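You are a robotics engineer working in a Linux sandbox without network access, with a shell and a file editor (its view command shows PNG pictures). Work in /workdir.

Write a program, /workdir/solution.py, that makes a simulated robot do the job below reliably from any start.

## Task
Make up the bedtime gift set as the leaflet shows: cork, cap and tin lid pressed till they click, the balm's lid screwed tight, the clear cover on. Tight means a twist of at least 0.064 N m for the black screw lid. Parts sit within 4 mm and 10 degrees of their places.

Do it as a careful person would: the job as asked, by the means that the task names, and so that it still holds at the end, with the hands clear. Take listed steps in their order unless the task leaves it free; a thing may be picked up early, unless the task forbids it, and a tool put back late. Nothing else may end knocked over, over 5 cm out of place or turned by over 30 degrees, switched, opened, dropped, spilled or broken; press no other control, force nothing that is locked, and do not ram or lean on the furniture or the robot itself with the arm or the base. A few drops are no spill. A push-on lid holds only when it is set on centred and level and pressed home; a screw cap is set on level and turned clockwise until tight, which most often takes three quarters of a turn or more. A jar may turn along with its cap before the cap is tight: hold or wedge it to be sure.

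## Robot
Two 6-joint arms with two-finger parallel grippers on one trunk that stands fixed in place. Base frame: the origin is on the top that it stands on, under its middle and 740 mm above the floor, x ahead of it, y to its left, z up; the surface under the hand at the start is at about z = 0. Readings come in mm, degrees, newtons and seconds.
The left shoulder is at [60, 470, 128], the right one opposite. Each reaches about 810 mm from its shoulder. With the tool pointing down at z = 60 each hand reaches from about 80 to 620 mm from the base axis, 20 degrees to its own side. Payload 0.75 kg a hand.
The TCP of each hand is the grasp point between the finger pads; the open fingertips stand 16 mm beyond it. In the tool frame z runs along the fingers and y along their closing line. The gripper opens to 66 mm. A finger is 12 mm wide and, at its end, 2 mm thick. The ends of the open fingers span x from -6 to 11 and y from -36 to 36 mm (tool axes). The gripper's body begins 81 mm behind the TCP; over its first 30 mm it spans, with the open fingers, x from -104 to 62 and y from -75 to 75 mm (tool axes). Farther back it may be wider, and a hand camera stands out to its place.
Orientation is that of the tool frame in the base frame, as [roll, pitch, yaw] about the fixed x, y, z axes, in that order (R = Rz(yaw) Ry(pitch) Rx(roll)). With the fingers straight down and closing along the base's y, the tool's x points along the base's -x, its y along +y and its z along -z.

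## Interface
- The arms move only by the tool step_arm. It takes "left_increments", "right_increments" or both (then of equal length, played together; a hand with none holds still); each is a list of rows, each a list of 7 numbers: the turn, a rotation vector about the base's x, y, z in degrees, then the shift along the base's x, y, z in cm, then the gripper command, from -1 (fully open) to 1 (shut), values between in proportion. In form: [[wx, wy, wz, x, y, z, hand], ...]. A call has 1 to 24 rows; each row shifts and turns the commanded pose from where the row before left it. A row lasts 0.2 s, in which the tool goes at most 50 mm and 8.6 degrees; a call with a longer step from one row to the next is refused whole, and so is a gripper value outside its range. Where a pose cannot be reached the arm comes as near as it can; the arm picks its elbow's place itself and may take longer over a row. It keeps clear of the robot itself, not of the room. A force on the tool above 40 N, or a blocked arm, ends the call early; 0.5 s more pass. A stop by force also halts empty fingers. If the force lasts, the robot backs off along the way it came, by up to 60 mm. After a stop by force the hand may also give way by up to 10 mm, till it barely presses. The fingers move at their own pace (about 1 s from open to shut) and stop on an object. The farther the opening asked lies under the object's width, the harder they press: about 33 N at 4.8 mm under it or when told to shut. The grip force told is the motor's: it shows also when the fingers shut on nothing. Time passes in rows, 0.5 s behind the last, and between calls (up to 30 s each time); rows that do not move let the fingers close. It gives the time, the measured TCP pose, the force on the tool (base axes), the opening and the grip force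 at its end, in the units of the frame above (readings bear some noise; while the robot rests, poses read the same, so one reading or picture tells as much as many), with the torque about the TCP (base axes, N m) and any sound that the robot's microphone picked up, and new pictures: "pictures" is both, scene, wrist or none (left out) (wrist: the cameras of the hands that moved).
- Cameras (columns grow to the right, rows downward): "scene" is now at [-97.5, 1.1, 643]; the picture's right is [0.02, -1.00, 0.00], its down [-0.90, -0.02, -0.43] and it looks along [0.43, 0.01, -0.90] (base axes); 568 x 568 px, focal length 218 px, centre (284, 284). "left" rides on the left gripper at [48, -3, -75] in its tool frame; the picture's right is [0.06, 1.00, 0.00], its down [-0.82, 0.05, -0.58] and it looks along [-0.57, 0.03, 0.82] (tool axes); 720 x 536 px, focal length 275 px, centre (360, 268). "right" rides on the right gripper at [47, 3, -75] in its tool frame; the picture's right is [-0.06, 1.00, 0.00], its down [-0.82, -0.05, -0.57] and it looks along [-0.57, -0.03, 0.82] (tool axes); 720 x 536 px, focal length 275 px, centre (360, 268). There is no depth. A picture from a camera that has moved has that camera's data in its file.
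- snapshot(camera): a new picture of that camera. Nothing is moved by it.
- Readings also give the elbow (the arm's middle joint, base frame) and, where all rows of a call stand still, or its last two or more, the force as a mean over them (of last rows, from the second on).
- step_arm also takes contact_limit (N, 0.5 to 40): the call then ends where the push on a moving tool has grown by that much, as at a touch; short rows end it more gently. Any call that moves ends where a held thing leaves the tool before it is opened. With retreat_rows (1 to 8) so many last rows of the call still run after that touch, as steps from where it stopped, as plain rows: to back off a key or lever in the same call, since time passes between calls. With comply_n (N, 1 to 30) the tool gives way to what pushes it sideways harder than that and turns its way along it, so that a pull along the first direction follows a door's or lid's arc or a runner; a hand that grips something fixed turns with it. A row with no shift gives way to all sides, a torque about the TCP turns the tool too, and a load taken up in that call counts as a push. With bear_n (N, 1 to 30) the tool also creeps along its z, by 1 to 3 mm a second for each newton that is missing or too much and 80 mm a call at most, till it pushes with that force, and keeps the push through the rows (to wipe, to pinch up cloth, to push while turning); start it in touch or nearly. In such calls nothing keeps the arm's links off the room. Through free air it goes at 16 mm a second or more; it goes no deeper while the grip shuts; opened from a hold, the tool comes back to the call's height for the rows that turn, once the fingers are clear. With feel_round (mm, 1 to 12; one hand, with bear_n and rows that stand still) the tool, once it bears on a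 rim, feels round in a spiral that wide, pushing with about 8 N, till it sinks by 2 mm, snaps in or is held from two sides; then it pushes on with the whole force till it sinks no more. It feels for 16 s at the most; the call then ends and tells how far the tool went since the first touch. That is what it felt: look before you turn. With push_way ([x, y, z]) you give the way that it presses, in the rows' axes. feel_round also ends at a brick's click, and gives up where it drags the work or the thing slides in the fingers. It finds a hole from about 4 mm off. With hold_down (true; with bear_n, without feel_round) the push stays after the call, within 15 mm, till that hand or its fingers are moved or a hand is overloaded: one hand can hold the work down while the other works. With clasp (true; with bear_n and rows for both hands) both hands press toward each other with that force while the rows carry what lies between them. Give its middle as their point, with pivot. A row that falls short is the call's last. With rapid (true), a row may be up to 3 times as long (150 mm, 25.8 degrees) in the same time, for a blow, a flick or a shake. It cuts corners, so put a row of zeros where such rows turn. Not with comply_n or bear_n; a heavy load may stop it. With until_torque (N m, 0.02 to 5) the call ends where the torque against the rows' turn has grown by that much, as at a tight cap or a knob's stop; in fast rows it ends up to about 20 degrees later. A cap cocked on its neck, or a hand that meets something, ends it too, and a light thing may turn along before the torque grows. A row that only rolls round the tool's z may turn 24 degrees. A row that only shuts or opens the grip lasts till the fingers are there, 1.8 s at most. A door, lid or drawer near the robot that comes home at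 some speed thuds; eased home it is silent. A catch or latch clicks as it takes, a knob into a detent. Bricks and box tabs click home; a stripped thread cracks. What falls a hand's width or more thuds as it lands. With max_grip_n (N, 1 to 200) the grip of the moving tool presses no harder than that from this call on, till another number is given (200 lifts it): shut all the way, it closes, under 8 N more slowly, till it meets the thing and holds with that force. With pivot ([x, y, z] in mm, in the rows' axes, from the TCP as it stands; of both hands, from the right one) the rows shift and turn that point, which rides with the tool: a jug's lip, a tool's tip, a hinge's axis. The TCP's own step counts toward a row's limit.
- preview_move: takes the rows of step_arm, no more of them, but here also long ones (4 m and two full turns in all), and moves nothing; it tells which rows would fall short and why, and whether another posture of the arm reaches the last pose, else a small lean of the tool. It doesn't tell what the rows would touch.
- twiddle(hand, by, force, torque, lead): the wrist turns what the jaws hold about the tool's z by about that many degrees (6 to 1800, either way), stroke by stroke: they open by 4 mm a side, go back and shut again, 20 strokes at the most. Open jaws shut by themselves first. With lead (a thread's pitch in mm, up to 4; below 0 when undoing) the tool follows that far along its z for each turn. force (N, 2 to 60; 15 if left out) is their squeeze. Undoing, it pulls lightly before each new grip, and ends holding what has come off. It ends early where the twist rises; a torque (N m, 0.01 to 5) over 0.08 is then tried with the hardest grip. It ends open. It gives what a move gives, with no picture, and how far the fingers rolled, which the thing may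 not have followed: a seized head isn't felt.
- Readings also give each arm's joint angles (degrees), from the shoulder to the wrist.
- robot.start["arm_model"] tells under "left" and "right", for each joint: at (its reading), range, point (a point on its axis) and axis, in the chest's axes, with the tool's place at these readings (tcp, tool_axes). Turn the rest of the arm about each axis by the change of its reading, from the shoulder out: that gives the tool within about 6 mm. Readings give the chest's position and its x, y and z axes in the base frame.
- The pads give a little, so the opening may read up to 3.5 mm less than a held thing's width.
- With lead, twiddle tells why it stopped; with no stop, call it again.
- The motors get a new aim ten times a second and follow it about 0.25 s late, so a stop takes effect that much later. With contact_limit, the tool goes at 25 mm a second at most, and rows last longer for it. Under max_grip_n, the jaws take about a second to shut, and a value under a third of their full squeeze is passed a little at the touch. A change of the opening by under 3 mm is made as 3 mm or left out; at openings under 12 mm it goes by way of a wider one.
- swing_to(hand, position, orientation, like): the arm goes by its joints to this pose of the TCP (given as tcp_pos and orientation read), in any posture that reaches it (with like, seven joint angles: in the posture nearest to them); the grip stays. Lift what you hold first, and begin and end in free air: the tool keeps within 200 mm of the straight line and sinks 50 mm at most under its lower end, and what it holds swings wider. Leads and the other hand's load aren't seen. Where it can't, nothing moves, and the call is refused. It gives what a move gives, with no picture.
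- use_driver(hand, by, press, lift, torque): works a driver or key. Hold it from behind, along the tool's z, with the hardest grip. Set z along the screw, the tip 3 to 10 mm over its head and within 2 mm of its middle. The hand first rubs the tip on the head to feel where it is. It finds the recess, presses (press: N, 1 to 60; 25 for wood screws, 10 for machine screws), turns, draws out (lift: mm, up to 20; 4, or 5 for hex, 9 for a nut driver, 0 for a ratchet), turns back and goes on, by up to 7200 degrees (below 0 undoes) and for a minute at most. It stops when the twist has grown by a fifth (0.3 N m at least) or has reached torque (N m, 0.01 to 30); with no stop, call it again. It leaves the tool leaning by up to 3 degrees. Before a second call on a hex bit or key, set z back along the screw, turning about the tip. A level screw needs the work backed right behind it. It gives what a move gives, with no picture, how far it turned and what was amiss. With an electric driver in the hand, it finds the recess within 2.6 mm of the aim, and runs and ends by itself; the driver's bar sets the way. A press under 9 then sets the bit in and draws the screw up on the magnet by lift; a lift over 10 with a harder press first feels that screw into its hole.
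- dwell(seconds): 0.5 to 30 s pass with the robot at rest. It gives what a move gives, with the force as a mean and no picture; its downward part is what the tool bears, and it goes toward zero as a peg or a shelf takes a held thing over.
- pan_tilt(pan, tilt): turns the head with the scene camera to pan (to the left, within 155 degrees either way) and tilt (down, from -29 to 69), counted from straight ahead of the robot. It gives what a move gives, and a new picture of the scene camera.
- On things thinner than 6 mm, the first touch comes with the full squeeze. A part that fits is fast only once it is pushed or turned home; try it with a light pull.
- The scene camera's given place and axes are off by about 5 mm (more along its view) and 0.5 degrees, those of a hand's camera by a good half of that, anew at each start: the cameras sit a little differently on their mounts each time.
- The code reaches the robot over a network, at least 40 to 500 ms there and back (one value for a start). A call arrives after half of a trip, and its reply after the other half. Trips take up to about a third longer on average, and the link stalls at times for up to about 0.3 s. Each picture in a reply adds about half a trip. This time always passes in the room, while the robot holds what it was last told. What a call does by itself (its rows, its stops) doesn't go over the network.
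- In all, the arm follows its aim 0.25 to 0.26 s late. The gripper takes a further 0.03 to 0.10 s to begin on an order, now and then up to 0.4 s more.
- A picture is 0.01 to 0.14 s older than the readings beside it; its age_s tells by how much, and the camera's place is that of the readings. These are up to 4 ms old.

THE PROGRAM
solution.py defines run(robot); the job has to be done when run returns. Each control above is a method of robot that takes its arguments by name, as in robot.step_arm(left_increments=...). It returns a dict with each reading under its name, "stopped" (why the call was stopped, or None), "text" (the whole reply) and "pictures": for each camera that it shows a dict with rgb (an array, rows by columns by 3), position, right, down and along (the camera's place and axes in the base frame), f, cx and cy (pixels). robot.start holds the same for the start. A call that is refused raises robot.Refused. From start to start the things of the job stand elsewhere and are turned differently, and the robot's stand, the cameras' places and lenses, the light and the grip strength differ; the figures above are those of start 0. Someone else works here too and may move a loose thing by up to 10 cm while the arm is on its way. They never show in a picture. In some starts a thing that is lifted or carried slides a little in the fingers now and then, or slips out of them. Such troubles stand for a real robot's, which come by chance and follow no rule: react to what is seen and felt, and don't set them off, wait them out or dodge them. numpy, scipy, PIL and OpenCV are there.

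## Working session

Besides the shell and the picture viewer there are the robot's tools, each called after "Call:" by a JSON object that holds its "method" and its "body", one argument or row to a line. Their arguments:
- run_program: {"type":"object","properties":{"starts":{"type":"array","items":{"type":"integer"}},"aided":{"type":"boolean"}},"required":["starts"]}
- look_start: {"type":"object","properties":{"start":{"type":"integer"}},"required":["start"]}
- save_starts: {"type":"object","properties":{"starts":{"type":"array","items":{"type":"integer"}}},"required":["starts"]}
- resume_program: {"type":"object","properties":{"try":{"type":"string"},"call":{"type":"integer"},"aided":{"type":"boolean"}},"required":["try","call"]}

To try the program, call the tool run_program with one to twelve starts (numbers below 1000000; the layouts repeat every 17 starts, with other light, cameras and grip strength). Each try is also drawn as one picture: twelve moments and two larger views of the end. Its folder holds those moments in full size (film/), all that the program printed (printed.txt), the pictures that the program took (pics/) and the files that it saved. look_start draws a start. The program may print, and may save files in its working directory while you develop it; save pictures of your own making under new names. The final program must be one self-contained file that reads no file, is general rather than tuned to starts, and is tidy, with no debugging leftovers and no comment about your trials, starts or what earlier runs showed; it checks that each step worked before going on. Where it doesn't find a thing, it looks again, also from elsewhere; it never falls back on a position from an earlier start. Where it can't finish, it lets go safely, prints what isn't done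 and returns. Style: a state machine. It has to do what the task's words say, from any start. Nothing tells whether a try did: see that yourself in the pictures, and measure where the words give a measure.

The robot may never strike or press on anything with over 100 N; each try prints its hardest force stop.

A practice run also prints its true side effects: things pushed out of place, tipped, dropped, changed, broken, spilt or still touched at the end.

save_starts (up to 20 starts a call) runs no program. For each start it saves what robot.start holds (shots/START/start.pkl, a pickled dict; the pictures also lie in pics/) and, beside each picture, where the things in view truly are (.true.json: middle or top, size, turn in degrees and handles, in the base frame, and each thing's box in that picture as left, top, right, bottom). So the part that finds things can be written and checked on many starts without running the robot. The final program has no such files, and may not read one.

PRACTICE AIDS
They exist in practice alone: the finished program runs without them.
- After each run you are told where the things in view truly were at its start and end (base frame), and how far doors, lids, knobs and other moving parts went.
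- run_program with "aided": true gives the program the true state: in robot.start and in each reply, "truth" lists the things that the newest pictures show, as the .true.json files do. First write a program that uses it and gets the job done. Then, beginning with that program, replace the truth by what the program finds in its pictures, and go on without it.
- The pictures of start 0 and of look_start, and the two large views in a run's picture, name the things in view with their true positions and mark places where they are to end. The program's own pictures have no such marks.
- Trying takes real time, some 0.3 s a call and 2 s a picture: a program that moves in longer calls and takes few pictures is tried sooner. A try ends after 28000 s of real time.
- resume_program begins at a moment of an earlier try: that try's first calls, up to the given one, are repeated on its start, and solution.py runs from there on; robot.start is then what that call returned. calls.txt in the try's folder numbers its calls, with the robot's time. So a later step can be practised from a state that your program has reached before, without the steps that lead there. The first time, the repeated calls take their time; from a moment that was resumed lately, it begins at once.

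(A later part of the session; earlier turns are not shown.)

Call:
{"method": "run_program", "body": {
  "starts": [1,2,3,4,6,9,10,12,13,16],
  "aided": true
}}

```text
start 1: the program ran to its end; ended at 633 s after 227 calls; force stops 2, the hardest at 42 N; side effects: none; picture: runs/024_start1/film.png
truly, at the start (base frame, mm): purple gift box base middle [303.0, 38.0, 17.0], turned -108.0 degrees; pink foam insert middle [237.0, 341.0, 22.0], turned -96.0 degrees; bath salts jar middle [433.0, -424.0, 44.0], turned -83.0 degrees; pillow mist bottle middle [423.0, -339.0, 57.0], turned -83.0 degrees; travel candle tin middle [409.0, -260.0, 36.0], turned -83.0 degrees; purple roll-on oil middle [300.0, -445.0, 47.0], turned -83.0 degrees; green roll-on oil middle [343.0, -258.0, 47.0], turned -83.0 degrees; square balm jar middle [361.0, -387.0, 35.0], turned -75.0 degrees; teal tea caddy middle [351.0, -321.0, 42.0], turned -89.0 degrees; clear gift cover middle [405.0, 324.0, 73.0], turned -96.0 degrees; cork stopper middle [235.0, -447.0, 22.0], turned 97.0 degrees; white spray cap middle [221.0, -333.0, 25.0], turned 97.0 degrees; copper tin lid middle [279.0, -271.0, 18.0], turned 97.0 degrees; black screw lid middle [286.0, -371.0, 19.0], turned 97.0 degrees; gift set leaflet middle [593.0, -53.0, 133.0], turned -90.0 degrees; gift packaging board middle [325.0, 332.0, 6.0], turned -96.0 degrees
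truly, at the end (base frame, mm): purple gift box base middle [304.0, 40.0, 17.0], turned -108.0 degrees; pink foam insert middle [237.0, 341.0, 22.0], turned -96.0 degrees; bath salts jar middle [433.0, -424.0, 44.0], turned -83.0 degrees; pillow mist bottle middle [138.0, -127.0, 16.0], turned 19.0 degrees; travel candle tin middle [384.0, -192.0, 24.0], turned -78.0 degrees; purple roll-on oil middle [300.0, -445.0, 47.0], turned -83.0 degrees; green roll-on oil middle [330.0, -190.0, 35.0], turned -69.0 degrees; square balm jar middle [361.0, -387.0, 35.0], turned -75.0 degrees; teal tea caddy middle [188.0, -151.0, 30.0], turned 29.0 degrees; clear gift cover middle [405.0, 324.0, 73.0], turned -96.0 degrees; cork stopper middle [235.0, -447.0, 22.0], turned 97.0 degrees; white spray cap middle [221.0, -333.0, 25.0], turned 97.0 degrees; copper tin lid middle [279.0, -271.0, 18.0], turned 97.0 degrees; black screw lid middle [286.0, -371.0, 19.0], turned 97.0 degrees; gift goods board middle [324.0, -351.0, 6.0], turned -83.0 degrees; gift packaging board middle [325.0, 332.0, 6.0], turned -96.0 degrees
carry: the right arm stopped: dropped
approach: the mist bottle is not to be seen
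approach: the mist bottle is not to be seen
carry: the right arm stopped: dropped
carry: the right arm stopped: dropped
carry: the right arm stopped: dropped
carry: the right arm stopped: dropped
grasp: the right arm stopped: stopped in row 4 (right hand): the force on the tool passed its limit at 41 N (the readings are from after the stop); the commanded pose is now the measured one
carry: the right arm stopped: dropped
The gift set is made up.

start 2: the program ran to its end; ended at 577 s after 162 calls; force stops 0; side effects: none; picture: runs/024_start2/film.png
truly, at the start (base frame, mm): purple gift box base middle [291.0, -63.0, 17.0], turned -96.0 degrees; pink foam insert middle [235.0, 236.0, 22.0], turned -90.0 degrees; bath salts jar middle [443.0, -425.0, 44.0], turned -84.0 degrees; pillow mist bottle middle [435.0, -341.0, 57.0], turned -84.0 degrees; travel candle tin middle [422.0, -262.0, 36.0], turned -84.0 degrees; purple roll-on oil middle [309.0, -444.0, 47.0], turned -84.0 degrees; green roll-on oil middle [356.0, -258.0, 47.0], turned -84.0 degrees; square balm jar middle [371.0, -387.0, 35.0], turned -76.0 degrees; teal tea caddy middle [362.0, -321.0, 42.0], turned -90.0 degrees; clear gift cover middle [403.0, 236.0, 73.0], turned -90.0 degrees; cork stopper middle [244.0, -445.0, 22.0], turned 96.0 degrees; white spray cap middle [233.0, -331.0, 25.0], turned 96.0 degrees; copper tin lid middle [292.0, -269.0, 18.0], turned 96.0 degrees; black screw lid middle [297.0, -369.0, 19.0], turned 96.0 degrees; gift goods board middle [335.0, -351.0, 6.0], turned -84.0 degrees; gift packaging board middle [323.0, 236.0, 6.0], turned -90.0 degrees
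truly, at the end (base frame, mm): purple gift box base middle [291.0, -62.0, 17.0], turned -96.0 degrees; pink foam insert middle [235.0, 236.0, 22.0], turned -90.0 degrees; bath salts jar middle [443.0, -425.0, 44.0], turned -84.0 degrees; pillow mist bottle middle [432.0, -341.0, 57.0], turned -83.0 degrees; travel candle tin middle [145.0, -358.0, 24.0], turned 136.0 degrees; purple roll-on oil middle [309.0, -444.0, 47.0], turned -84.0 degrees; green roll-on oil middle [147.0, -183.0, 35.0], turned 51.0 degrees; square balm jar middle [371.0, -388.0, 35.0], turned -77.0 degrees; teal tea caddy middle [359.0, -347.0, 43.0], turned -84.0 degrees; clear gift cover middle [403.0, 236.0, 73.0], turned -90.0 degrees; cork stopper middle [244.0, -445.0, 22.0], turned 96.0 degrees; white spray cap middle [233.0, -331.0, 25.0], turned 96.0 degrees; copper tin lid middle [292.0, -269.0, 18.0], turned 96.0 degrees; black screw lid middle [297.0, -369.0, 19.0], turned 96.0 degrees; gift goods board middle [335.0, -351.0, 6.0], turned -84.0 degrees; gift packaging board middle [323.0, 236.0, 6.0], turned -90.0 degrees
carry: the right arm stopped: dropped
carry: the right arm stopped: dropped
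carry: the right arm stopped: dropped
carry: the right arm stopped: dropped
approach: no grip on the tea caddy leaves room for the hand
approach: no grip on the tea caddy leaves room for the hand
approach: no grip on the tea caddy leaves room for the hand
approach: no grip on the tea caddy leaves room for the hand
approach: no grip on the tea caddy leaves room for the hand
grasp: the fingers have missed the tea caddy
carry: the right arm stopped: dropped
The gift set is made up.

start 3: the program ran to its end; ended at 535 s after 189 calls; force stops 0; side effects: none; picture: runs/024_start3/film.png
truly, at the start (base frame, mm): purple gift box base middle [294.0, -63.0, 17.0], turned -69.0 degrees; pink foam insert middle [201.0, 244.0, 22.0], turned -87.0 degrees; bath salts jar middle [429.0, -433.0, 44.0], turned -87.0 degrees; pillow mist bottle middle [425.0, -348.0, 57.0], turned -87.0 degrees; travel candle tin middle [417.0, -269.0, 36.0], turned -87.0 degrees; purple roll-on oil middle [294.0, -444.0, 47.0], turned -87.0 degrees; green roll-on oil middle [351.0, -262.0, 47.0], turned -87.0 degrees; square balm jar middle [359.0, -391.0, 35.0], turned -79.0 degrees; teal tea caddy middle [354.0, -325.0, 42.0], turned -93.0 degrees; clear gift cover middle [369.0, 254.0, 73.0], turned -87.0 degrees; cork stopper middle [229.0, -442.0, 22.0], turned 93.0 degrees; white spray cap middle [224.0, -327.0, 25.0], turned 93.0 degrees; copper tin lid middle [286.0, -270.0, 18.0], turned 93.0 degrees; black screw lid middle [286.0, -370.0, 19.0], turned 93.0 degrees; gift goods board middle [325.0, -353.0, 6.0], turned -87.0 degrees; gift packaging board middle [289.0, 249.0, 6.0], turned -87.0 degrees
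truly, at the end (base frame, mm): purple gift box base middle [294.0, -63.0, 17.0], turned -69.0 degrees; pink foam insert middle [201.0, 244.0, 22.0], turned -87.0 degrees; bath salts jar middle [388.0, -328.0, 44.0], turned -92.0 degrees; pillow mist bottle middle [425.0, -349.0, 57.0], turned -87.0 degrees; travel candle tin middle [483.0, -181.0, 25.0], turned 5.0 degrees; purple roll-on oil middle [423.0, 57.0, 35.0], turned -127.0 degrees; green roll-on oil middle [351.0, -262.0, 47.0], turned -87.0 degrees; square balm jar middle [359.0, -393.0, 35.0], turned -81.0 degrees; teal tea caddy middle [186.0, -123.0, 30.0], turned 121.0 degrees; clear gift cover middle [369.0, 254.0, 73.0], turned -87.0 degrees; cork stopper middle [229.0, -442.0, 22.0], turned 93.0 degrees; white spray cap middle [224.0, -327.0, 25.0], turned 93.0 degrees; copper tin lid middle [265.0, -254.0, 18.0], turned 98.0 degrees; black screw lid middle [286.0, -372.0, 19.0], turned 93.0 degrees; gift goods board middle [325.0, -353.0, 6.0], turned -87.0 degrees; gift packaging board middle [289.0, 249.0, 6.0], turned -87.0 degrees
carry: the right arm stopped: dropped
approach: no grip on the salts jar leaves room for the hand
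approach: no grip on the salts jar leaves room for the hand
approach: no grip on the salts jar leaves room for the hand
approach: no grip on the salts jar leaves room for the hand
approach: no grip on the salts jar leaves room for the hand
approach: no grip on the salts jar leaves room for the hand
carry: the right arm stopped: dropped
carry: the right arm stopped: dropped
approach: no grip on the candle tin leaves room for the hand
approach: no grip on the candle tin leaves room for the hand
approach: no grip on the candle tin leaves room for the hand
approach: no grip on the candle tin leaves room for the hand
approach: no grip on the candle tin leaves room for the hand
approach: no grip on the candle tin leaves room for the hand
carry: the right arm stopped: dropped
carry: the right arm stopped: dropped
inspect: the tea caddy does not sit in its place
carry: the right arm stopped: dropped
The gift set is made up.

start 4: the program ran to its end; ended at 519 s after 147 calls; force stops 0; side effects: none; picture: runs/024_start4/film.png
truly, at the start (base frame, mm): purple gift box base middle [317.0, 28.0, 17.0], turned -95.0 degrees; pink foam insert middle [275.0, 328.0, 22.0], turned -92.0 degrees; bath salts jar middle [431.0, -456.0, 44.0], turned -95.0 degrees; pillow mist bottle middle [438.0, -371.0, 57.0], turned -95.0 degrees; travel candle tin middle [439.0, -291.0, 36.0], turned -95.0 degrees; purple roll-on oil middle [296.0, -449.0, 47.0], turned -95.0 degrees; green roll-on oil middle [376.0, -276.0, 47.0], turned -95.0 degrees; square balm jar middle [367.0, -405.0, 35.0], turned -87.0 degrees; teal tea caddy middle [370.0, -338.0, 42.0], turned -100.0 degrees; clear gift cover middle [443.0, 323.0, 73.0], turned -92.0 degrees; cork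 stopper middle [231.0, -439.0, 22.0], turned 85.0 degrees; white spray cap middle [241.0, -324.0, 25.0], turned 85.0 degrees; copper tin lid middle [310.0, -275.0, 18.0], turned 85.0 degrees; black screw lid middle [297.0, -374.0, 19.0], turned 85.0 degrees; gift set leaflet middle [600.0, -30.0, 133.0], turned -90.0 degrees; gift goods board middle [338.0, -363.0, 6.0], turned -95.0 degrees
truly, at the end (base frame, mm): purple gift box base middle [317.0, 28.0, 17.0], turned -95.0 degrees; pink foam insert middle [275.0, 328.0, 22.0], turned -92.0 degrees; bath salts jar middle [422.0, -305.0, 33.0], turned -23.0 degrees; pillow mist bottle middle [438.0, -371.0, 57.0], turned -95.0 degrees; travel candle tin middle [400.0, -165.0, 24.0], turned -78.0 degrees; purple roll-on oil middle [296.0, -449.0, 47.0], turned -95.0 degrees; green roll-on oil middle [358.0, -185.0, 11.0], turned 29.0 degrees; square balm jar middle [367.0, -405.0, 35.0], turned -87.0 degrees; teal tea caddy middle [354.0, -340.0, 42.0], turned -100.0 degrees; clear gift cover middle [443.0, 323.0, 73.0], turned -92.0 degrees; cork stopper middle [231.0, -439.0, 22.0], turned 85.0 degrees; white spray cap middle [241.0, -324.0, 25.0], turned 85.0 degrees; copper tin lid middle [310.0, -275.0, 18.0], turned 85.0 degrees; black screw lid middle [297.0, -374.0, 19.0], turned 85.0 degrees; gift goods board middle [338.0, -363.0, 6.0], turned -95.0 degrees; gift packaging board middle [363.0, 325.0, 6.0], turned -92.0 degrees
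carry: the right arm stopped: dropped
approach: no grip on the salts jar leaves room for the hand
approach: no grip on the salts jar leaves room for the hand
approach: no grip on the salts jar leaves room for the hand
approach: no grip on the salts jar leaves room for the hand
approach: no grip on the salts jar leaves room for the hand
approach: no grip on the salts jar leaves room for the hand
carry: the right arm stopped: dropped
carry: the right arm stopped: dropped
carry: the right arm stopped: dropped
carry: the right arm stopped: dropped
carry: the right arm stopped: dropped
approach: no grip on the green roll-on leaves room for the hand
approach: no grip on the green roll-on leaves room for the hand
approach: no grip on the green roll-on leaves room for the hand
approach: no grip on the green roll-on leaves room for the hand
approach: no grip on the green roll-on leaves room for the hand
approach: no grip on the green roll-on leaves room for the hand
The gift set is made up.

start 6: the program ran to its end; ended at 800 s after 165 calls; force stops 0; side effects: bset tea is still touched; picture: runs/024_start6/film.png
truly, at the start (base frame, mm): purple gift box base middle [305.0, -43.0, 17.0], turned -96.0 degrees; pink foam insert middle [223.0, 301.0, 22.0], turned -99.0 degrees; bath salts jar middle [445.0, -455.0, 44.0], turned -86.0 degrees; pillow mist bottle middle [439.0, -370.0, 57.0], turned -86.0 degrees; travel candle tin middle [429.0, -290.0, 36.0], turned -86.0 degrees; purple roll-on oil middle [311.0, -469.0, 47.0], turned -86.0 degrees; green roll-on oil middle [363.0, -285.0, 47.0], turned -86.0 degrees; square balm jar middle [374.0, -414.0, 35.0], turned -78.0 degrees; teal tea caddy middle [368.0, -347.0, 42.0], turned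 -92.0 degrees; clear gift cover middle [389.0, 275.0, 73.0], turned -99.0 degrees; cork stopper middle [246.0, -468.0, 22.0], turned 94.0 degrees; white spray cap middle [238.0, -353.0, 25.0], turned 94.0 degrees; copper tin lid middle [299.0, -294.0, 18.0], turned 94.0 degrees; black screw lid middle [301.0, -394.0, 19.0], turned 94.0 degrees; gift goods board middle [340.0, -376.0, 6.0], turned -86.0 degrees; gift set leaflet middle [600.0, -30.0, 133.0], turned -90.0 degrees
truly, at the end (base frame, mm): purple gift box base middle [304.0, -43.0, 17.0], turned -96.0 degrees; pink foam insert middle [223.0, 301.0, 22.0], turned -99.0 degrees; bath salts jar middle [445.0, -455.0, 44.0], turned -86.0 degrees; pillow mist bottle middle [438.0, -369.0, 57.0], turned -85.0 degrees; travel candle tin middle [420.0, -298.0, 36.0], turned -82.0 degrees; purple roll-on oil middle [311.0, -469.0, 47.0], turned -86.0 degrees; green roll-on oil middle [388.0, -228.0, 11.0], turned 111.0 degrees; square balm jar middle [374.0, -414.0, 35.0], turned -78.0 degrees; teal tea caddy middle [183.0, 58.0, 46.0], turned -118.0 degrees; clear gift cover middle [389.0, 275.0, 73.0], turned -99.0 degrees; cork stopper middle [246.0, -468.0, 22.0], turned 94.0 degrees; white spray cap middle [238.0, -353.0, 25.0], turned 94.0 degrees; copper tin lid middle [294.0, -296.0, 18.0], turned 95.0 degrees; black screw lid middle [301.0, -394.0, 19.0], turned 94.0 degrees; gift goods board middle [340.0, -376.0, 6.0], turned -86.0 degrees; gift packaging board middle [310.0, 287.0, 6.0], turned -99.0 degrees
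carry: the right arm stopped: dropped
carry: the right arm stopped: dropped
carry: the right arm stopped: dropped
carry: the right arm stopped: dropped
carry: the right arm stopped: dropped
grasp: the fingers have missed the tea caddy
approach: the tea caddy is not where it seems to be
stand_up: the left arm cannot reach where it has to go
recover: the left arm cannot reach where it has to go
recover: the left arm cannot reach where it has to go
recover: the left arm cannot reach where it has to go
finish: the left arm cannot reach where it has to go
finish: the left arm cannot reach where it has to go
finish: the left arm cannot reach where it has to go
finish: the left arm cannot reach where it has to go
finish: the left arm cannot reach where it has to go
Not done: tea caddy, green roll-on

start 9: the program ran to its end; ended at 459 s after 175 calls; force stops 0; side effects: none; picture: runs/024_start9/film.png
truly, at the start (base frame, mm): purple gift box base middle [256.0, -53.0, 17.0], turned -95.0 degrees; pink foam insert middle [208.0, 228.0, 22.0], turned -92.0 degrees; bath salts jar middle [429.0, -426.0, 44.0], turned -87.0 degrees; pillow mist bottle middle [425.0, -341.0, 57.0], turned -87.0 degrees; travel candle tin middle [416.0, -262.0, 36.0], turned -87.0 degrees; purple roll-on oil middle [294.0, -438.0, 47.0], turned -87.0 degrees; green roll-on oil middle [351.0, -255.0, 47.0], turned -87.0 degrees; square balm jar middle [359.0, -385.0, 35.0], turned -79.0 degrees; teal tea caddy middle [354.0, -318.0, 42.0], turned -93.0 degrees; clear gift cover middle [375.0, 222.0, 73.0], turned -92.0 degrees; cork stopper middle [229.0, -436.0, 22.0], turned 93.0 degrees; white spray cap middle [224.0, -321.0, 25.0], turned 93.0 degrees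; copper tin lid middle [286.0, -263.0, 18.0], turned 93.0 degrees; black screw lid middle [286.0, -363.0, 19.0], turned 93.0 degrees; gift goods board middle [325.0, -346.0, 6.0], turned -87.0 degrees; gift packaging board middle [295.0, 225.0, 6.0], turned -92.0 degrees
truly, at the end (base frame, mm): purple gift box base middle [256.0, -53.0, 17.0], turned -95.0 degrees; pink foam insert middle [208.0, 228.0, 22.0], turned -92.0 degrees; bath salts jar middle [429.0, -426.0, 44.0], turned -87.0 degrees; pillow mist bottle middle [450.0, -23.0, 16.0], turned 52.0 degrees; travel candle tin middle [411.0, -267.0, 36.0], turned -84.0 degrees; purple roll-on oil middle [294.0, -438.0, 47.0], turned -87.0 degrees; green roll-on oil middle [389.0, -146.0, 35.0], turned 96.0 degrees; square balm jar middle [359.0, -385.0, 35.0], turned -79.0 degrees; teal tea caddy middle [372.0, -317.0, 42.0], turned -87.0 degrees; clear gift cover middle [375.0, 222.0, 73.0], turned -92.0 degrees; cork stopper middle [229.0, -436.0, 22.0], turned 93.0 degrees; white spray cap middle [224.0, -321.0, 25.0], turned 93.0 degrees; copper tin lid middle [286.0, -263.0, 18.0], turned 93.0 degrees; black screw lid middle [286.0, -363.0, 19.0], turned 93.0 degrees; gift goods board middle [325.0, -346.0, 6.0], turned -87.0 degrees; gift packaging board middle [295.0, 225.0, 6.0], turned -92.0 degrees
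carry: the right arm stopped: dropped
approach: no grip on the mist bottle leaves room for the hand
approach: no grip on the mist bottle leaves room for the hand
approach: no grip on the mist bottle leaves room for the hand
approach: no grip on the mist bottle leaves room for the hand
approach: no grip on the mist bottle leaves room for the hand
approach: no grip on the mist bottle leaves room for the hand
carry: the right arm stopped: dropped
carry: the right arm stopped: dropped
carry: the right arm stopped: dropped
carry: the right arm stopped: dropped
carry: the right arm stopped: dropped
The gift set is made up.

start 10: the program ran to its end; ended at 346 s after 122 calls; force stops 0; side effects: none; picture: runs/024_start10/film.png
truly, at the start (base frame, mm): purple gift box base middle [246.0, 2.0, 17.0], turned -106.0 degrees; pink foam insert middle [240.0, 362.0, 22.0], turned -97.0 degrees; bath salts jar middle [428.0, -441.0, 44.0], turned -94.0 degrees; pillow mist bottle middle [434.0, -357.0, 57.0], turned -94.0 degrees; travel candle tin middle [434.0, -276.0, 36.0], turned -94.0 degrees; purple roll-on oil middle [293.0, -438.0, 47.0], turned -94.0 degrees; green roll-on oil middle [370.0, -262.0, 47.0], turned -94.0 degrees; square balm jar middle [363.0, -392.0, 35.0], turned -86.0 degrees; teal tea caddy middle [366.0, -325.0, 42.0], turned -99.0 degrees; clear gift cover middle [407.0, 343.0, 73.0], turned -97.0 degrees; cork stopper middle [229.0, -428.0, 22.0], turned 86.0 degrees; white spray cap middle [236.0, -314.0, 25.0], turned 86.0 degrees; copper tin lid middle [305.0, -263.0, 18.0], turned 86.0 degrees; black screw lid middle [293.0, -362.0, 19.0], turned 86.0 degrees; gift goods board middle [334.0, -350.0, 6.0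], turned -94.0 degrees; gift set leaflet middle [600.0, -30.0, 133.0], turned -90.0 degrees
truly, at the end (base frame, mm): purple gift box base middle [246.0, 2.0, 17.0], turned -106.0 degrees; pink foam insert middle [240.0, 362.0, 22.0], turned -97.0 degrees; bath salts jar middle [428.0, -441.0, 44.0], turned -94.0 degrees; pillow mist bottle middle [392.0, -266.0, 57.0], turned -74.0 degrees; travel candle tin middle [429.0, -285.0, 36.0], turned -83.0 degrees; purple roll-on oil middle [293.0, -438.0, 47.0], turned -94.0 degrees; green roll-on oil middle [331.0, -104.0, 11.0], turned -92.0 degrees; square balm jar middle [363.0, -392.0, 35.0], turned -86.0 degrees; teal tea caddy middle [372.0, -317.0, 26.0], turned 177.0 degrees; clear gift cover middle [407.0, 343.0, 73.0], turned -97.0 degrees; cork stopper middle [229.0, -428.0, 22.0], turned 86.0 degrees; white spray cap middle [236.0, -313.0, 25.0], turned 86.0 degrees; copper tin lid middle [264.0, -250.0, 18.0], turned 70.0 degrees; black screw lid middle [293.0, -362.0, 19.0], turned 86.0 degrees; gift goods board middle [334.0, -350.0, 6.0], turned -94.0 degrees; gift packaging board middle [327.0, 352.0, 6.0], turned -97.0 degrees
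carry: the right arm stopped: dropped
carry: the right arm stopped: dropped
carry: the right arm stopped: dropped
carry: the right arm stopped: dropped
carry: the right arm stopped: dropped
approach: no grip on the tea caddy leaves room for the hand
approach: no grip on the tea caddy leaves room for the hand
approach: no grip on the tea caddy leaves room for the hand
approach: no grip on the tea caddy leaves room for the hand
approach: no grip on the tea caddy leaves room for the hand
approach: no grip on the tea caddy leaves room for the hand
approach: no grip on the green roll-on leaves room for the hand
approach: no grip on the green roll-on leaves room for the hand
approach: no grip on the green roll-on leaves room for the hand
approach: no grip on the green roll-on leaves room for the hand
approach: no grip on the green roll-on leaves room for the hand
approach: no grip on the green roll-on leaves room for the hand
approach: no grip on the green roll-on leaves room for the hand
The gift set is made up.

start 12: the program ran to its end; ended at 383 s after 145 calls; force stops 1, the hardest at 45 N; side effects: none; picture: runs/024_start12/film.png
truly, at the start (base frame, mm): purple gift box base middle [309.0, -12.0, 17.0], turned -95.0 degrees; pink foam insert middle [250.0, 333.0, 22.0], turned -87.0 degrees; bath salts jar middle [420.0, -448.0, 44.0], turned -94.0 degrees; pillow mist bottle middle [427.0, -363.0, 57.0], turned -94.0 degrees; travel candle tin middle [428.0, -283.0, 36.0], turned -94.0 degrees; purple roll-on oil middle [285.0, -442.0, 47.0], turned -94.0 degrees; green roll-on oil middle [364.0, -268.0, 47.0], turned -94.0 degrees; square balm jar middle [356.0, -397.0, 35.0], turned -86.0 degrees; teal tea caddy middle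 [359.0, -330.0, 42.0], turned -100.0 degrees; clear gift cover middle [417.0, 341.0, 73.0], turned -87.0 degrees; cork stopper middle [221.0, -432.0, 22.0], turned 86.0 degrees; white spray cap middle [230.0, -317.0, 25.0], turned 86.0 degrees; copper tin lid middle [299.0, -268.0, 18.0], turned 86.0 degrees; black screw lid middle [286.0, -367.0, 19.0], turned 86.0 degrees; gift set leaflet middle [600.0, -30.0, 133.0], turned -90.0 degrees; gift goods board middle [327.0, -355.0, 6.0], turned -94.0 degrees
truly, at the end (base frame, mm): purple gift box base middle [311.0, -9.0, 17.0], turned -95.0 degrees; pink foam insert middle [250.0, 333.0, 22.0], turned -87.0 degrees; bath salts jar middle [420.0, -449.0, 44.0], turned -91.0 degrees; pillow mist bottle middle [427.0, -363.0, 57.0], turned -94.0 degrees; travel candle tin middle [230.0, -159.0, 24.0], turned 70.0 degrees; purple roll-on oil middle [285.0, -442.0, 47.0], turned -94.0 degrees; green roll-on oil middle [151.0, -151.0, 35.0], turned 24.0 degrees; square balm jar middle [356.0, -397.0, 35.0], turned -86.0 degrees; teal tea caddy middle [346.0, -299.0, 42.0], turned -99.0 degrees; clear gift cover middle [417.0, 341.0, 73.0], turned -87.0 degrees; cork stopper middle [221.0, -432.0, 22.0], turned 86.0 degrees; white spray cap middle [230.0, -317.0, 25.0], turned 86.0 degrees; copper tin lid middle [299.0, -268.0, 18.0], turned 86.0 degrees; black screw lid middle [286.0, -367.0, 19.0], turned 86.0 degrees; gift goods board middle [327.0, -355.0, 6.0], turned -94.0 degrees; gift packaging board middle [337.0, 337.0, 6.0], turned -87.0 degrees
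carry: the right arm stopped: dropped
carry: the right arm stopped: dropped
carry: the right arm stopped: dropped
carry: the right arm stopped: dropped
carry: the right arm stopped: dropped
carry: the right arm stopped: dropped
The gift set is made up.

start 13: the program ran to its end; ended at 383 s after 146 calls; force stops 0; side effects: none; picture: runs/024_start13/film.png
truly, at the start (base frame, mm): purple gift box base middle [263.0, 58.0, 17.0], turned -76.0 degrees; pink foam insert middle [245.0, 347.0, 22.0], turned -89.0 degrees; bath salts jar middle [438.0, -460.0, 44.0], turned -92.0 degrees; pillow mist bottle middle [441.0, -375.0, 57.0], turned -92.0 degrees; travel candle tin middle [439.0, -295.0, 36.0], turned -92.0 degrees; purple roll-on oil middle [303.0, -461.0, 47.0], turned -92.0 degrees; green roll-on oil middle [374.0, -283.0, 47.0], turned -92.0 degrees; square balm jar middle [372.0, -413.0, 35.0], turned -84.0 degrees; teal tea caddy middle [372.0, -346.0, 42.0], turned -97.0 degrees; clear gift cover middle [413.0, 351.0, 73.0], turned -89.0 degrees; cork stopper middle [239.0, -454.0, 22.0], turned 88.0 degrees; white spray cap middle [242.0, -339.0, 25.0], turned 88.0 degrees; copper tin lid middle [309.0, -286.0, 18.0], turned 88.0 degrees; black screw lid middle [301.0, -386.0, 19.0], turned 88.0 degrees; gift set leaflet middle [574.0, -14.0, 133.0], turned -90.0 degrees; gift goods board middle [341.0, -372.0, 6.0], turned -92.0 degrees
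truly, at the end (base frame, mm): 
carry: the right arm stopped: dropped
approach: no grip on the salts jar leaves room for the hand
approach: no grip on the salts jar leaves room for the hand
approach: no grip on the salts jar leaves room for the hand
approach: no grip on the salts jar leaves room for the hand
approach: no grip on the salts jar leaves room for the hand
approach: no grip on the salts jar leaves room for the hand
carry: the right arm stopped: dropped
carry: the right arm stopped: dropped
carry: the right arm stopped: dropped
carry: the right arm stopped: dropped
carry: the right arm stopped: dropped
The gift set is made up.

start 16: the program ran to its end; ended at 742 s after 181 calls; force stops 0; side effects: none; picture: runs/024_start16/film.png
truly, at the start (base frame, mm): purple gift box base middle [316.0, -60.0, 17.0], turned -67.0 degrees; pink foam insert middle [232.0, 265.0, 22.0], turned -89.0 degrees; bath salts jar middle [432.0, -476.0, 44.0], turned -94.0 degrees; pillow mist bottle middle [438.0, -391.0, 57.0], turned -94.0 degrees; travel candle tin middle [439.0, -311.0, 36.0], turned -94.0 degrees; purple roll-on oil middle [297.0, -472.0, 47.0], turned -94.0 degrees; green roll-on oil middle [374.0, -296.0, 47.0], turned -94.0 degrees; square balm jar middle [368.0, -426.0, 35.0], turned -86.0 degrees; teal tea caddy middle [370.0, -359.0, 42.0], turned -99.0 degrees; clear gift cover middle [400.0, 268.0, 73.0], turned -89.0 degrees; cork stopper middle [233.0, -462.0, 22.0], turned 86.0 degrees; white spray cap middle [241.0, -347.0, 25.0], turned 86.0 degrees; copper tin lid middle [309.0, -297.0, 18.0], turned 86.0 degrees; black screw lid middle [297.0, -396.0, 19.0], turned 86.0 degrees; gift goods board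 middle [338.0, -384.0, 6.0], turned -94.0 degrees; gift packaging board middle [320.0, 266.0, 6.0], turned -89.0 degrees
truly, at the end (base frame, mm): 
carry: the right arm stopped: dropped
approach: no grip on the mist bottle leaves room for the hand
approach: no grip on the mist bottle leaves room for the hand
approach: no grip on the mist bottle leaves room for the hand
approach: no grip on the mist bottle leaves room for the hand
approach: no grip on the mist bottle leaves room for the hand
approach: no grip on the mist bottle leaves room for the hand
carry: the right arm stopped: dropped
carry: the right arm stopped: dropped
approach: no grip on the tea caddy leaves room for the hand
approach: no grip on the tea caddy leaves room for the hand
approach: no grip on the tea caddy leaves room for the hand
approach: no grip on the tea caddy leaves room for the hand
approach: no grip on the tea caddy leaves room for the hand
approach: no grip on the tea caddy leaves room for the hand
approach: no grip on the tea caddy leaves room for the hand
carry: the right arm stopped: dropped
The gift set is made up.
```

```bash
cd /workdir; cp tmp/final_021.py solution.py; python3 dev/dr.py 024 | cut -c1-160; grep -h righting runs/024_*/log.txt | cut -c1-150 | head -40
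```

```text
== 024_start1
   19 mist b 6/17 z116 [398, -153, 16] tilt90 foot-6.0 -> FAIL 2 | approach the mist bottle is not to be seen
   128 candle 1/10 z88 [404, -245, 36] tilt0 foot12.0 -> ok 0 | 
   139 candle 2/10 z91 [384, -192, 24] tilt0 foot0.0 -> ok 0 | 
   158 tea ca 3/16 z149 [351, -321, 42] tilt0 foot12.0 -> ok 0 | 
   169 tea ca 9/24 z109 [260, -175, 14] tilt90 foot0.0 -> ok 1 | 
   208 green  2/13 z118 [332, -192, 35] tilt0 foot0.0 -> ok 0 | 
== 024_start2
   19 mist b 2/15 z134 [432, -341, 57] tilt0 foot12.0 -> ok 0 | 
   38 candle 4/19 z140 [407, -248, 36] tilt0 foot12.0 -> ok 0 | 
   49 candle 9/24 z129 [382, -177, 25] tilt90 foot-7.0 -> ok 0 | 
   87 tea ca 4/14 z150 [359, -347, 43] tilt39 foot11.0 -> FAIL 6 | grasp the fingers have missed the tea caddy
   137 green  2/11 z113 [274, -196, 11] tilt90 foot-4.0 -> ok 0 | 
== 024_start3
   19 salts  7/20 z143 [373, -348, 49] tilt37 foot6.0 -> FAIL 6 | approach no grip on the salts jar leaves roo
   50 candle 4/11 z90 [376, -175, 24] tilt0 foot0.0 -> ok 0 | 
   64 candle 7/24 z86 [483, -181, 25] tilt90 foot-5.0 -> FAIL 6 | approach no grip on the candle tin leaves ro
   92 tea ca 5/13 z147 [387, -289, 32] tilt90 foot12.0 -> ok 0 | 
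   124 tea ca 2/7 z105 [169, -186, 20] tilt90 foot0.0 -> ok 1 | 
   158 purple 3/16 z105 [276, -325, 30] tilt102 foot10.0 -> ok 0 | 
== 024_start4
   19 salts  7/23 z142 [413, -327, 47] tilt48 foot4.0 -> FAIL 6 | approach no grip on the salts jar leaves roo
   63 candle 3/11 z88 [414, -204, 24] tilt0 foot0.0 -> ok 0 | 
   74 candle 6/18 z82 [400, -166, 24] tilt0 foot0.0 -> ok 0 | 
   93 tea ca 4/16 z150 [353, -339, 42] tilt0 foot12.0 -> ok 0 | 
   104 tea ca 4/16 z148 [353, -340, 42] tilt0 foot12.0 -> ok 0 | 
   123 green  1/13 z121 [358, -185, 11] tilt90 foot-4.0 -> FAIL 6 | approach no grip on the green roll-on leaves
== 024_start6
   19 mist b 1/16 z119 [438, -369, 57] tilt0 foot12.0 -> ok 0 | 
   39 candle 4/13 z126 [425, -287, 36] tilt0 foot12.0 -> ok 0 | 
   50 candle 3/13 z134 [421, -298, 36] tilt0 foot12.0 -> ok 0 | 
   71 tea ca 6/15 z134 [349, -195, 14] tilt90 foot0.0 -> ok 0 | 
   94 tea ca 1/7 z97 [140, -135, 20] tilt90 foot0.0 -> FAIL 6 | recover the left arm cannot reach where it h
    gave up tea caddy ([183.0, 58.0, 46.0], -118.0, 90, [26.0, 66.0])
    gave up tea caddy ([183.0, 58.0, 46.0], -118.0, 90, [26.0, 66.0])
    gave up tea caddy ([183.0, 58.0, 46.0], -118.0, 90, [26.0, 66.0])
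    gave up tea caddy ([183.0, 58.0, 46.0], -118.0, 90, [26.0, 66.0])
== 024_start9
   19 mist b 6/15 z142 [450, -23, 16] tilt90 foot-6.0 -> FAIL 6 | approach no grip on the mist bottle leaves r
   49 candle 2/13 z123 [414, -262, 36] tilt0 foot12.0 -> ok 0 | 
   60 candle 2/13 z124 [410, -267, 36] tilt0 foot12.0 -> ok 0 | 
   83 tea ca 3/14 z146 [357, -322, 42] tilt0 foot12.0 -> ok 0 | 
   94 tea ca 3/14 z151 [372, -318, 42] tilt0 foot12.0 -> ok 0 | 
   139 green  2/10 z112 [427, -67, 11] tilt90 foot-3.0 -> ok 0 | 
== 024_start10
   20 mist b 6/17 z144 [393, -264, 57] tilt0 foot12.0 -> ok 0 | 
   39 candle 4/16 z160 [436, -278, 36] tilt0 foot12.0 -> ok 0 | 
   52 candle 2/16 z154 [430, -284, 36] tilt0 foot12.0 -> ok 0 | 
   71 tea ca 5/16 z140 [355, -308, 42] tilt0 foot12.0 -> ok 0 | 
   82 tea ca 8/24 z140 [372, -317, 26] tilt90 foot12.0 -> FAIL 6 | approach no grip on the tea caddy leaves roo
    gave up green roll-on ([331.0, -104.0, 11.0], -92.0, 90, [-5.0, 26.0])
== 024_start12
   19 salts  2/22 z134 [419, -448, 44] tilt0 foot12.0 -> ok 0 | 
   38 candle 5/14 z101 [399, -168, 25] tilt90 foot-2.0 -> ok 0 | 
   61 candle 4/11 z91 [228, -159, 24] tilt0 foot0.0 -> ok 0 | 
   80 tea ca 3/15 z151 [358, -333, 42] tilt0 foot12.0 -> ok 0 | 
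   91 tea ca 5/15 z151 [346, -300, 42] tilt0 foot12.0 -> ok 0 | 
   111 green  6/16 z121 [292, -180, 11] tilt90 foot-3.0 -> ok 0 | 
== 024_start13
   20 salts  8/24 z142 [451, -339, 33] tilt90 foot4.0 -> FAIL 6 | approach no grip on the salts jar leaves roo
   48 candle 2/17 z128 [443, -276, 36] tilt0 foot12.0 -> ok 0 | 
   60 candle 5/19 z103 [267, -108, 25] tilt90 foot-10.0 -> ok 0 | 
   99 tea ca 2/17 z138 [372, -346, 42] tilt0 foot12.0 -> ok 0 | 
   111 tea ca 4/17 z147 [372, -346, 42] tilt0 foot12.0 -> ok 0 | 
   131 green  3/14 z106 [374, -283, 47] tilt0 foot12.0 -> ok 0 | 
== 024_start16
   36 mist b 5/16 z142 [335, -324, 28] tilt90 foot10.0 -> FAIL 6 | approach no grip on the mist bottle leaves r
   65 candle 4/14 z123 [430, -303, 36] tilt0 foot12.0 -> ok 0 | 
   76 candle 6/18 z101 [429, -302, 60] tilt0 foot36.0 -> ok 0 | 
    gave up tea caddy ([348.0, -387.0, 42.0], -75.0, 43, [11.0, 74.0])
   166 green  2/14 z118 [374, -291, 47] tilt0 foot12.0 -> ok 0 | 
 24    78 righting right False 2.92 (np.float64(3.0), 0, np.float64(16.000000000000004)) 32.00 [ 395. -120.    0.    0.    0.  150.] 0.00 [ 42.74  28.
 33   102 righting right True 5.27 [  3.   0.  16.] 32.00 [ 155. -180.    0.   -0.   -0. -120.] 30.00 [ 58.35  31.78  88.33 -33.38  63.88 103.41] [  6
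174   509 righting right True 4.96 [ 12.1   0.   14.4] 40.00 [ 185. -150.    0.    0.    0.  -60.] 30.00 [ 63.77  31.05  90.68 -11.99  86.17 -23.32] [
 43   124 righting right True 4.75 [  8.   0.  25.] 50.00 [ 155. -240.    0.   -0.   -0. -120.] 38.00 [ 50.18  51.96  52.15 -20.39 109.43 146.01] [  6
116   310 righting right False 3.30 (np.float64(17.0), 0, np.float64(11.000000000000004)) 22.00 [ 395. -180.    0.    0.    0.  120.] 0.00 [  51.9    
125   334 righting right True 4.84 [ 17.   0.  11.] 22.00 [ 155. -150.    0.   -0.   -0.  -90.] 38.00 [ 56.28  38.12  81.51 -31.34  84.83 132.03] [ 77
 65   162 righting right False 2.79 (np.float64(8.0), 0, np.float64(25.000000000000004)) 50.00 [335. -90.   0.   0.   0. -60.] 0.00 [ 61.46  19.73 101
 74   186 righting right True 4.86 [  8.   0.  25.] 50.00 [ 155. -240.    0.   -0.   -0. -120.] 38.00 [  38.91   26.86   99.19   42.04   58.68 -107.54
146   611 righting right False 3.32 (np.float64(12.100000000000001), 0, np.float64(14.4)) 40.00 [ 155. -270.    0.    0.    0.  -30.] 0.00 [ 19.7    1
154   654 righting right False 6.32 (np.float64(12.100000000000001), 0, np.float64(14.4)) 40.00 [ 155. -270.    0.    0.    0.  -30.] 0.00 [ 19.88   1
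 54   168 righting right False 2.72 (0, 0, np.float64(25.000000000000004)) 48.00 [ 155. -210.    0.    0.    0.  150.] 0.00 [ 39.62  24.74  93.17   3.
 63   200 righting right True 4.99 [  8.   0.  25.] 50.00 [ 155. -360.    0.   -0.   -0.  -90.] 38.00 [ 92.26  11.86 124.37 -28.95  73.59 140.35] [ 69
123   447 righting left True 6.67 [ 12.1   0.   14.4] 40.00 [305. 450.   0.   0.   0. -60.] 30.00 [ 53.77 -11.67 142.87  43.24  27.99 106.51] [  -8.38
142   521 righting right True 9.44 [ 17.   0.  11.] 22.00 [ 155. -180.    0.   -0.   -0. -150.] 30.00 [ 64.52   1.93 139.12 -48.37  31.31 -88.65] [  5
 98   286 righting right False 4.30 (0, 0, np.float64(20.000000000000004)) 59.80 [ 155. -180.    0.    0.    0.   30.] 0.00 [ 30.07  13.28 110.16  -3.
107   319 righting right True 4.66 [ 12.1   0.   20. ] 28.80 [ 155. -180.    0.   -0.   -0. -150.] 30.00 [  61.85   21.65  106.39   10.79   79.04   25
135   389 righting right True 7.29 [ 12.1   0.   20. ] 28.80 [ 185. -120.    0.   -0.   -0. -150.] 30.00 [ 90.81  -3.03 143.51 -53.67  35.8  -75.11] [
163   473 righting right True 4.81 [ 17.   0.  11.] 22.00 [ 425.   60.    0.    0.    0.   60.] 46.00 [  3.77  -3.34 142.42  39.75  54.59  55.03] [ 55
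 30   113 righting right True 8.59 [  4.   0.  21.] 42.00 [ 155. -300.    0.   -0.   -0. -120.] 38.00 [ 27.69  39.54  74.21 -11.45 103.31 160.53] [ 60
 78   251 righting right True 5.81 [ 12.1   0.   14.4] 40.00 [ 155. -150.    0.    0.    0.    0.] 38.00 [ 57.57  38.15  81.44 -25.63  90.01 145.9 ] [
108   445 righting left True 5.52 [ 12.1   0.   14.4] 40.00 [ 425. -120.    0.    0.    0.   30.] 46.00 [101.03  -7.69 151.26 -55.06  58.46 -45.08] [5
114   485 righting left True 6.41 [ 12.1   0.   14.4] 40.00 [ 155.  120.    0.    0.    0.  180.] 46.00 [102.22  -8.36 150.53 -53.91  59.33 134.26] [ 
122   555 righting left True 7.91 [ 12.1   0.   14.4] 40.00 [425. -90.   0.   0.   0.  60.] 38.00 [ 62.3   49.3   60.81 -19.66 107.46 148.37] [  64.27
126   585 righting left True 5.59 [ 12.1   0.   20. ] 28.80 [ 425. -150.    0.    0.    0.  -60.] 38.00 [-14.77  45.4   66.01  -4.7  106.42 -12.43] [5
138   657 righting left True 6.39 [ 12.1   0.   14.4] 40.00 [ 155.  120.    0.    0.    0.  180.] 46.00 [103.32  -8.99 151.02 -53.55  60.25 134.88] [ 
141   723 righting right False 3.06 (np.float64(12.100000000000001), 0, np.float64(20.000000000000004)) 28.80 [185.  60.   0.   0.   0. -30.] 0.00 [ 7
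154   775 righting left True 5.04 [ 12.1   0.   20. ] 28.80 [ 455.  450.    0.    0.    0.  180.] 46.00 [  60.41   52.21   55.98   27.03  111.88 -148.
113   308 righting right False 8.42 (0, 0, np.float64(11.000000000000004)) 22.00 [395.   0.   0.  -0.  -0. -90.] 15.00 [ 36.2   -1.89 134.37  -9.72  3
122   330 righting right True 7.60 [ 17.   0.  11.] 22.00 [ 395. -150.    0.    0.    0.  -60.] 30.00 [  46.68   34.79   84.94   30.37   43.16  117.63
144   380 righting right False 2.97 (np.float64(17.0), 0, np.float64(11.000000000000004)) 22.00 [ 425. -150.    0.    0.    0.  120.] 0.00 [ 46.58  44
154   405 righting right True 7.12 [ 17.   0.  11.] 22.00 [ 395. -150.    0.    0.    0.  -60.] 30.00 [ 55.56  42.75  69.95 -28.15  82.9  -56.16] [ 63
```

```bash
cd /workdir; awk '$1>=33 && $1<=60' runs/024_start1/log.txt | grep -i "mist\|STATE\|TROUBLE\|closed\|hand vs" | cut -c1-170 | head -40; echo; awk '$1>=94' runs/024_start6/log.txt | grep -i "truly\|STATE\|TROUBLE\|closed\|hand vs\|righting\|search tea" | cut -c1-230 | head -70
```

```text
 33   102 STATE approach mist bottle
 33   102 truly mist bottle ([412.0, -133.0, 16.0], -122.0, 90, [-7.0, 39.0])
 34   105    fit mist bottle ok s0.56 v0.81 u1  [ 2.09 -1.65 -0.44  0.06  0.01 -0.49]
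 34   105 STATE grasp mist bottle
 35   108    fit mist bottle ok s0.49 v1.00 u5  [ 0.47 -0.16  0.19  0.01 -0.57 -0.26]
 36   110    fit mist bottle ok s0.38 v1.00 u1  [ 0.2  -0.11 -0.21 -0.    0.03 -0.03]
 37   111 closed 30.80 of 32.00 force 32.60
 38   113    fit mist bottle BAD s0.35 v1.00 u7  [ 0.77 -0.23 -0.06 -0.   -0.64 -0.51]
 38   113 in hand vs plan [-0.61 -0.    1.04 -0.    0.05 -0.  ] width 30.80
 38   113 STATE stand_up mist bottle
 42   124 STATE approach mist bottle
 42   124 truly mist bottle ([161.0, -178.0, 45.0], 16.0, 180, [0.0, 90.0])
 42   124 plan right mist bottle cost 4.00 yaw 75.00 58.04 lean 14.00 spin -120.00 stretch 0.89
 45   130    fit mist bottle BAD s0.28 v1.00 u22  [-10.74  -0.41   1.28   0.1   -0.84  -1.21]
 45   130    search mist bottle w0.31 s0.31 v1.00 [ 160.57 -169.01    0.69]
 46   134    search mist bottle w0.36 s0.38 v1.00 [ 162.23 -171.78    0.35]
 47   138    search mist bottle w0.37 s0.40 v1.00 [ 169.1  -172.34    0.23]
 47   138    search mist bottle w0.30 s0.30 v1.00 [ 175.65 -168.5     0.15]
 48   142    search mist bottle w0.38 s0.38 v1.00 [ 153.49 -171.37   -0.18]
 49   146    search mist bottle w0.34 s0.35 v1.00 [ 162.02 -169.5     0.26]
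 50   149    search mist bottle w0.36 s0.38 v1.00 [ 169.3  -171.01   -0.44]
 50   149    search mist bottle w0.33 s0.34 v1.00 [ 181.84 -191.5     0.56]
 51   153    search mist bottle w0.36 s0.37 v1.00 [ 152.95 -170.3    -0.32]
 53   161    search mist bottle w0.34 s0.42 v0.81 [ 192.35 -244.48   12.26]
 54   165    search mist bottle w0.36 s0.53 v0.53 [ 128.82 -225.79    0.85]
 58   177    search mist bottle w0.35 s0.37 v1.00 [ 144.8  -133.05   -1.61]

 94   301 TROUBLE carry the right arm stopped: dropped
 94   301 STATE recover tea caddy
 96   304 STATE approach tea caddy
 96   304 truly tea caddy ([140.0, -135.0, 20.0], 84.0, 90, [0.0, 40.0])
 99   308    search tea caddy w0.47 s0.47 v1.00 [ 151.78 -135.6     0.98]
 99   308    search tea caddy w0.58 s0.60 v0.94 [ 141.05 -132.78   -2.74]
 99   308    search tea caddy w0.50 s0.52 v0.74 [ 137.88 -137.67   -0.69]
100   330    search tea caddy w0.43 s0.43 v1.00 [ 150.06 -136.55   -0.25]
100   330    search tea caddy w0.50 s0.50 v1.00 [ 141.53 -133.05   -1.33]
100   330    search tea caddy w0.48 s0.49 v1.00 [433.77 604.69  -0.13]
101   349    search tea caddy w0.40 s0.40 v1.00 [ 626.45  605.13    0.38]
101   349    search tea caddy w0.40 s0.40 v1.00 [ 516.66  561.85    0.45]
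101   349    search tea caddy w0.44 s0.44 v1.00 [536.98 581.5   -0.05]
102   362    search tea caddy w0.48 s0.48 v0.92 [ 263.55  250.37   32.52]
102   362    search tea caddy w0.61 s0.62 v0.99 [ 140.92 -132.68   -2.25]
102   362    search tea caddy w0.49 s0.49 v0.80 [ 137.83 -137.6    -0.24]
103   382    search tea caddy w0.32 s0.33 v1.00 [ 150.   -138.     -0.62]
103   382    search tea caddy w0.44 s0.49 v1.00 [ 141.48 -131.77   -1.84]
103   382    search tea caddy w0.42 s0.42 v1.00 [ 142.59 -125.17    1.15]
104   399    search tea caddy w0.34 s0.35 v1.00 [ 617.16  592.58    1.28]
104   399    search tea caddy w0.40 s0.41 v1.00 [ 516.24  560.97    0.31]
104   399    search tea caddy w0.43 s0.44 v1.00 [536.9  582.12  -0.02]
105   410    search tea caddy w0.32 s0.34 v0.91 [ 262.56  267.48   32.33]
105   410    search tea caddy w0.50 s0.50 v1.00 [ 414.96  551.4     0.36]
105   410    search tea caddy w0.48 s0.48 v1.00 [409.81 570.52  -0.05]
106   429    search tea caddy w0.34 s0.36 v1.00 [ 498.85 -104.7     1.93]
106   429    search tea caddy w0.44 s0.51 v0.53 [493.74 543.76  -0.15]
106   429    search tea caddy w0.37 s0.38 v0.94 [ 203.8   232.33   35.09]
108   445    search tea caddy w0.31 s0.41 v0.45 [516.94 225.1   -0.47]
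108   445    search tea caddy w0.31 s0.32 v0.68 [560.54 212.44  -0.02]
108   445    search tea caddy w0.52 s0.53 v1.00 [ 182.87  252.14   33.11]
108   445 righting left True 5.52 [ 12.1   0.   14.4] 40.00 [ 425. -120.    0.    0.    0.   30.] 46.00 [101.03  -7.69 151.26 -55.06  58.46 -45.08] [56.65 47.65 59.49  6.62 29.51 -5.1 ]
109   469    search tea caddy w0.38 s0.42 v1.00 [ 165.93  254.95   29.53]
109   469    search tea caddy w0.38 s0.40 v0.92 [ 168.72  266.08   40.63]
109   469    search tea caddy w0.59 s0.63 v1.00 [ 175.27  249.68   41.09]
109   469 STATE grasp tea caddy
112   482 closed 0.00 of 40.00 force 22.40
112   482 TROUBLE grasp the fingers have missed the tea caddy
112   482 STATE recover tea caddy
114   485 STATE approach tea caddy
114   485 truly tea caddy ([140.0, -135.0, 20.0], 84.0, 90, [0.0, 40.0])
114   485 righting left True 6.41 [ 12.1   0.   14.4] 40.00 [ 155.  120.    0.    0.    0.  180.] 46.00 [102.22  -8.36 150.53 -53.91  59.33 134.26] [ 78.04  39.33  75.75  -4.65 108.31 -10.81]
116   494    search tea caddy w0.58 s0.74 v0.43 [450.73 420.39  -1.13]
116   494    search tea caddy w0.40 s0.46 v0.58 [ 264.9    21.85    5.43]
116   494    search tea caddy w0.35 s0.51 v0.35 [266.03 -25.42   6.07]
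117   526    search tea caddy w0.41 s0.45 v0.68 [196.58  41.39  -1.79]
117   526    search tea caddy w0.34 s0.35 v0.77 [179.11  33.92  -0.53]
118   534    search tea caddy w0.36 s0.36 v1.00 [ 480.22  338.21   11.02]
118   534    search tea caddy w0.35 s0.36 v0.93 [502.01 311.66  -0.02]
119   539    search tea caddy w0.50 s0.51 v0.80 [323.17 145.4   -0.15]
119   539    search tea caddy w0.40 s0.46 v0.58 [320.71 127.    -1.11]
119   539    search tea caddy w0.57 s0.60 v0.76 [ 322.42  137.7     9.91]
120   546    search tea caddy w0.33 s0.34 v0.76 [ 436.68  163.93   13.4 ]
120   546    search tea caddy w0.42 s0.45 v0.80 [ 430.84  159.     10.17]
121   550    search tea caddy w0.33 s0.34 v1.00 [ 479.65  335.4    11.38]
121   550    search tea caddy w0.47 s0.49 v1.00 [ 485.06  318.67    8.34]
121   550    search tea caddy w0.41 s0.42 v0.95 [505.54 323.85  -5.92]
122   555    search tea caddy w0.38 s0.39 v1.00 [ 502.53  338.07    0.03]
122   555    search tea caddy w0.39 s0.41 v1.00 [ 333.35  143.74    0.14]
122   555    search tea caddy w0.56 s0.59 v0.87 [ 322.66  136.46    4.82]
122   555 righting left True 7.91 [ 12.1   0.   14.4] 40.00 [425. -90.   0.   0.   0.  60.] 38.00 [ 62.3   49.3   60.81 -19.66 107.46 148.37] [  64.27   44.42   71.2   -55.7    33.01 -102.48]
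123   565    search tea caddy w0.51 s0.52 v0.80 [ 285.76  195.8    13.39]
123   565    search tea caddy w0.44 s0.54 v0.65 [ 281.35  252.93   18.77]
123   565    search tea caddy w0.46 s0.47 v0.85 [ 281.02  285.74   31.13]
124   573    search tea caddy w0.30 s0.32 v0.84 [506.83 278.36  -0.65]
124   573    search tea caddy w0.57 s0.62 v0.71 [435.79 594.22  -2.45]
124   573    search tea caddy w0.57 s0.59 v0.89 [ 465.84  617.59    0.03]
124   573 TROUBLE approach the tea caddy is not where it seems to be
124   573 STATE recover tea caddy
126   585 STATE approach tea caddy
```

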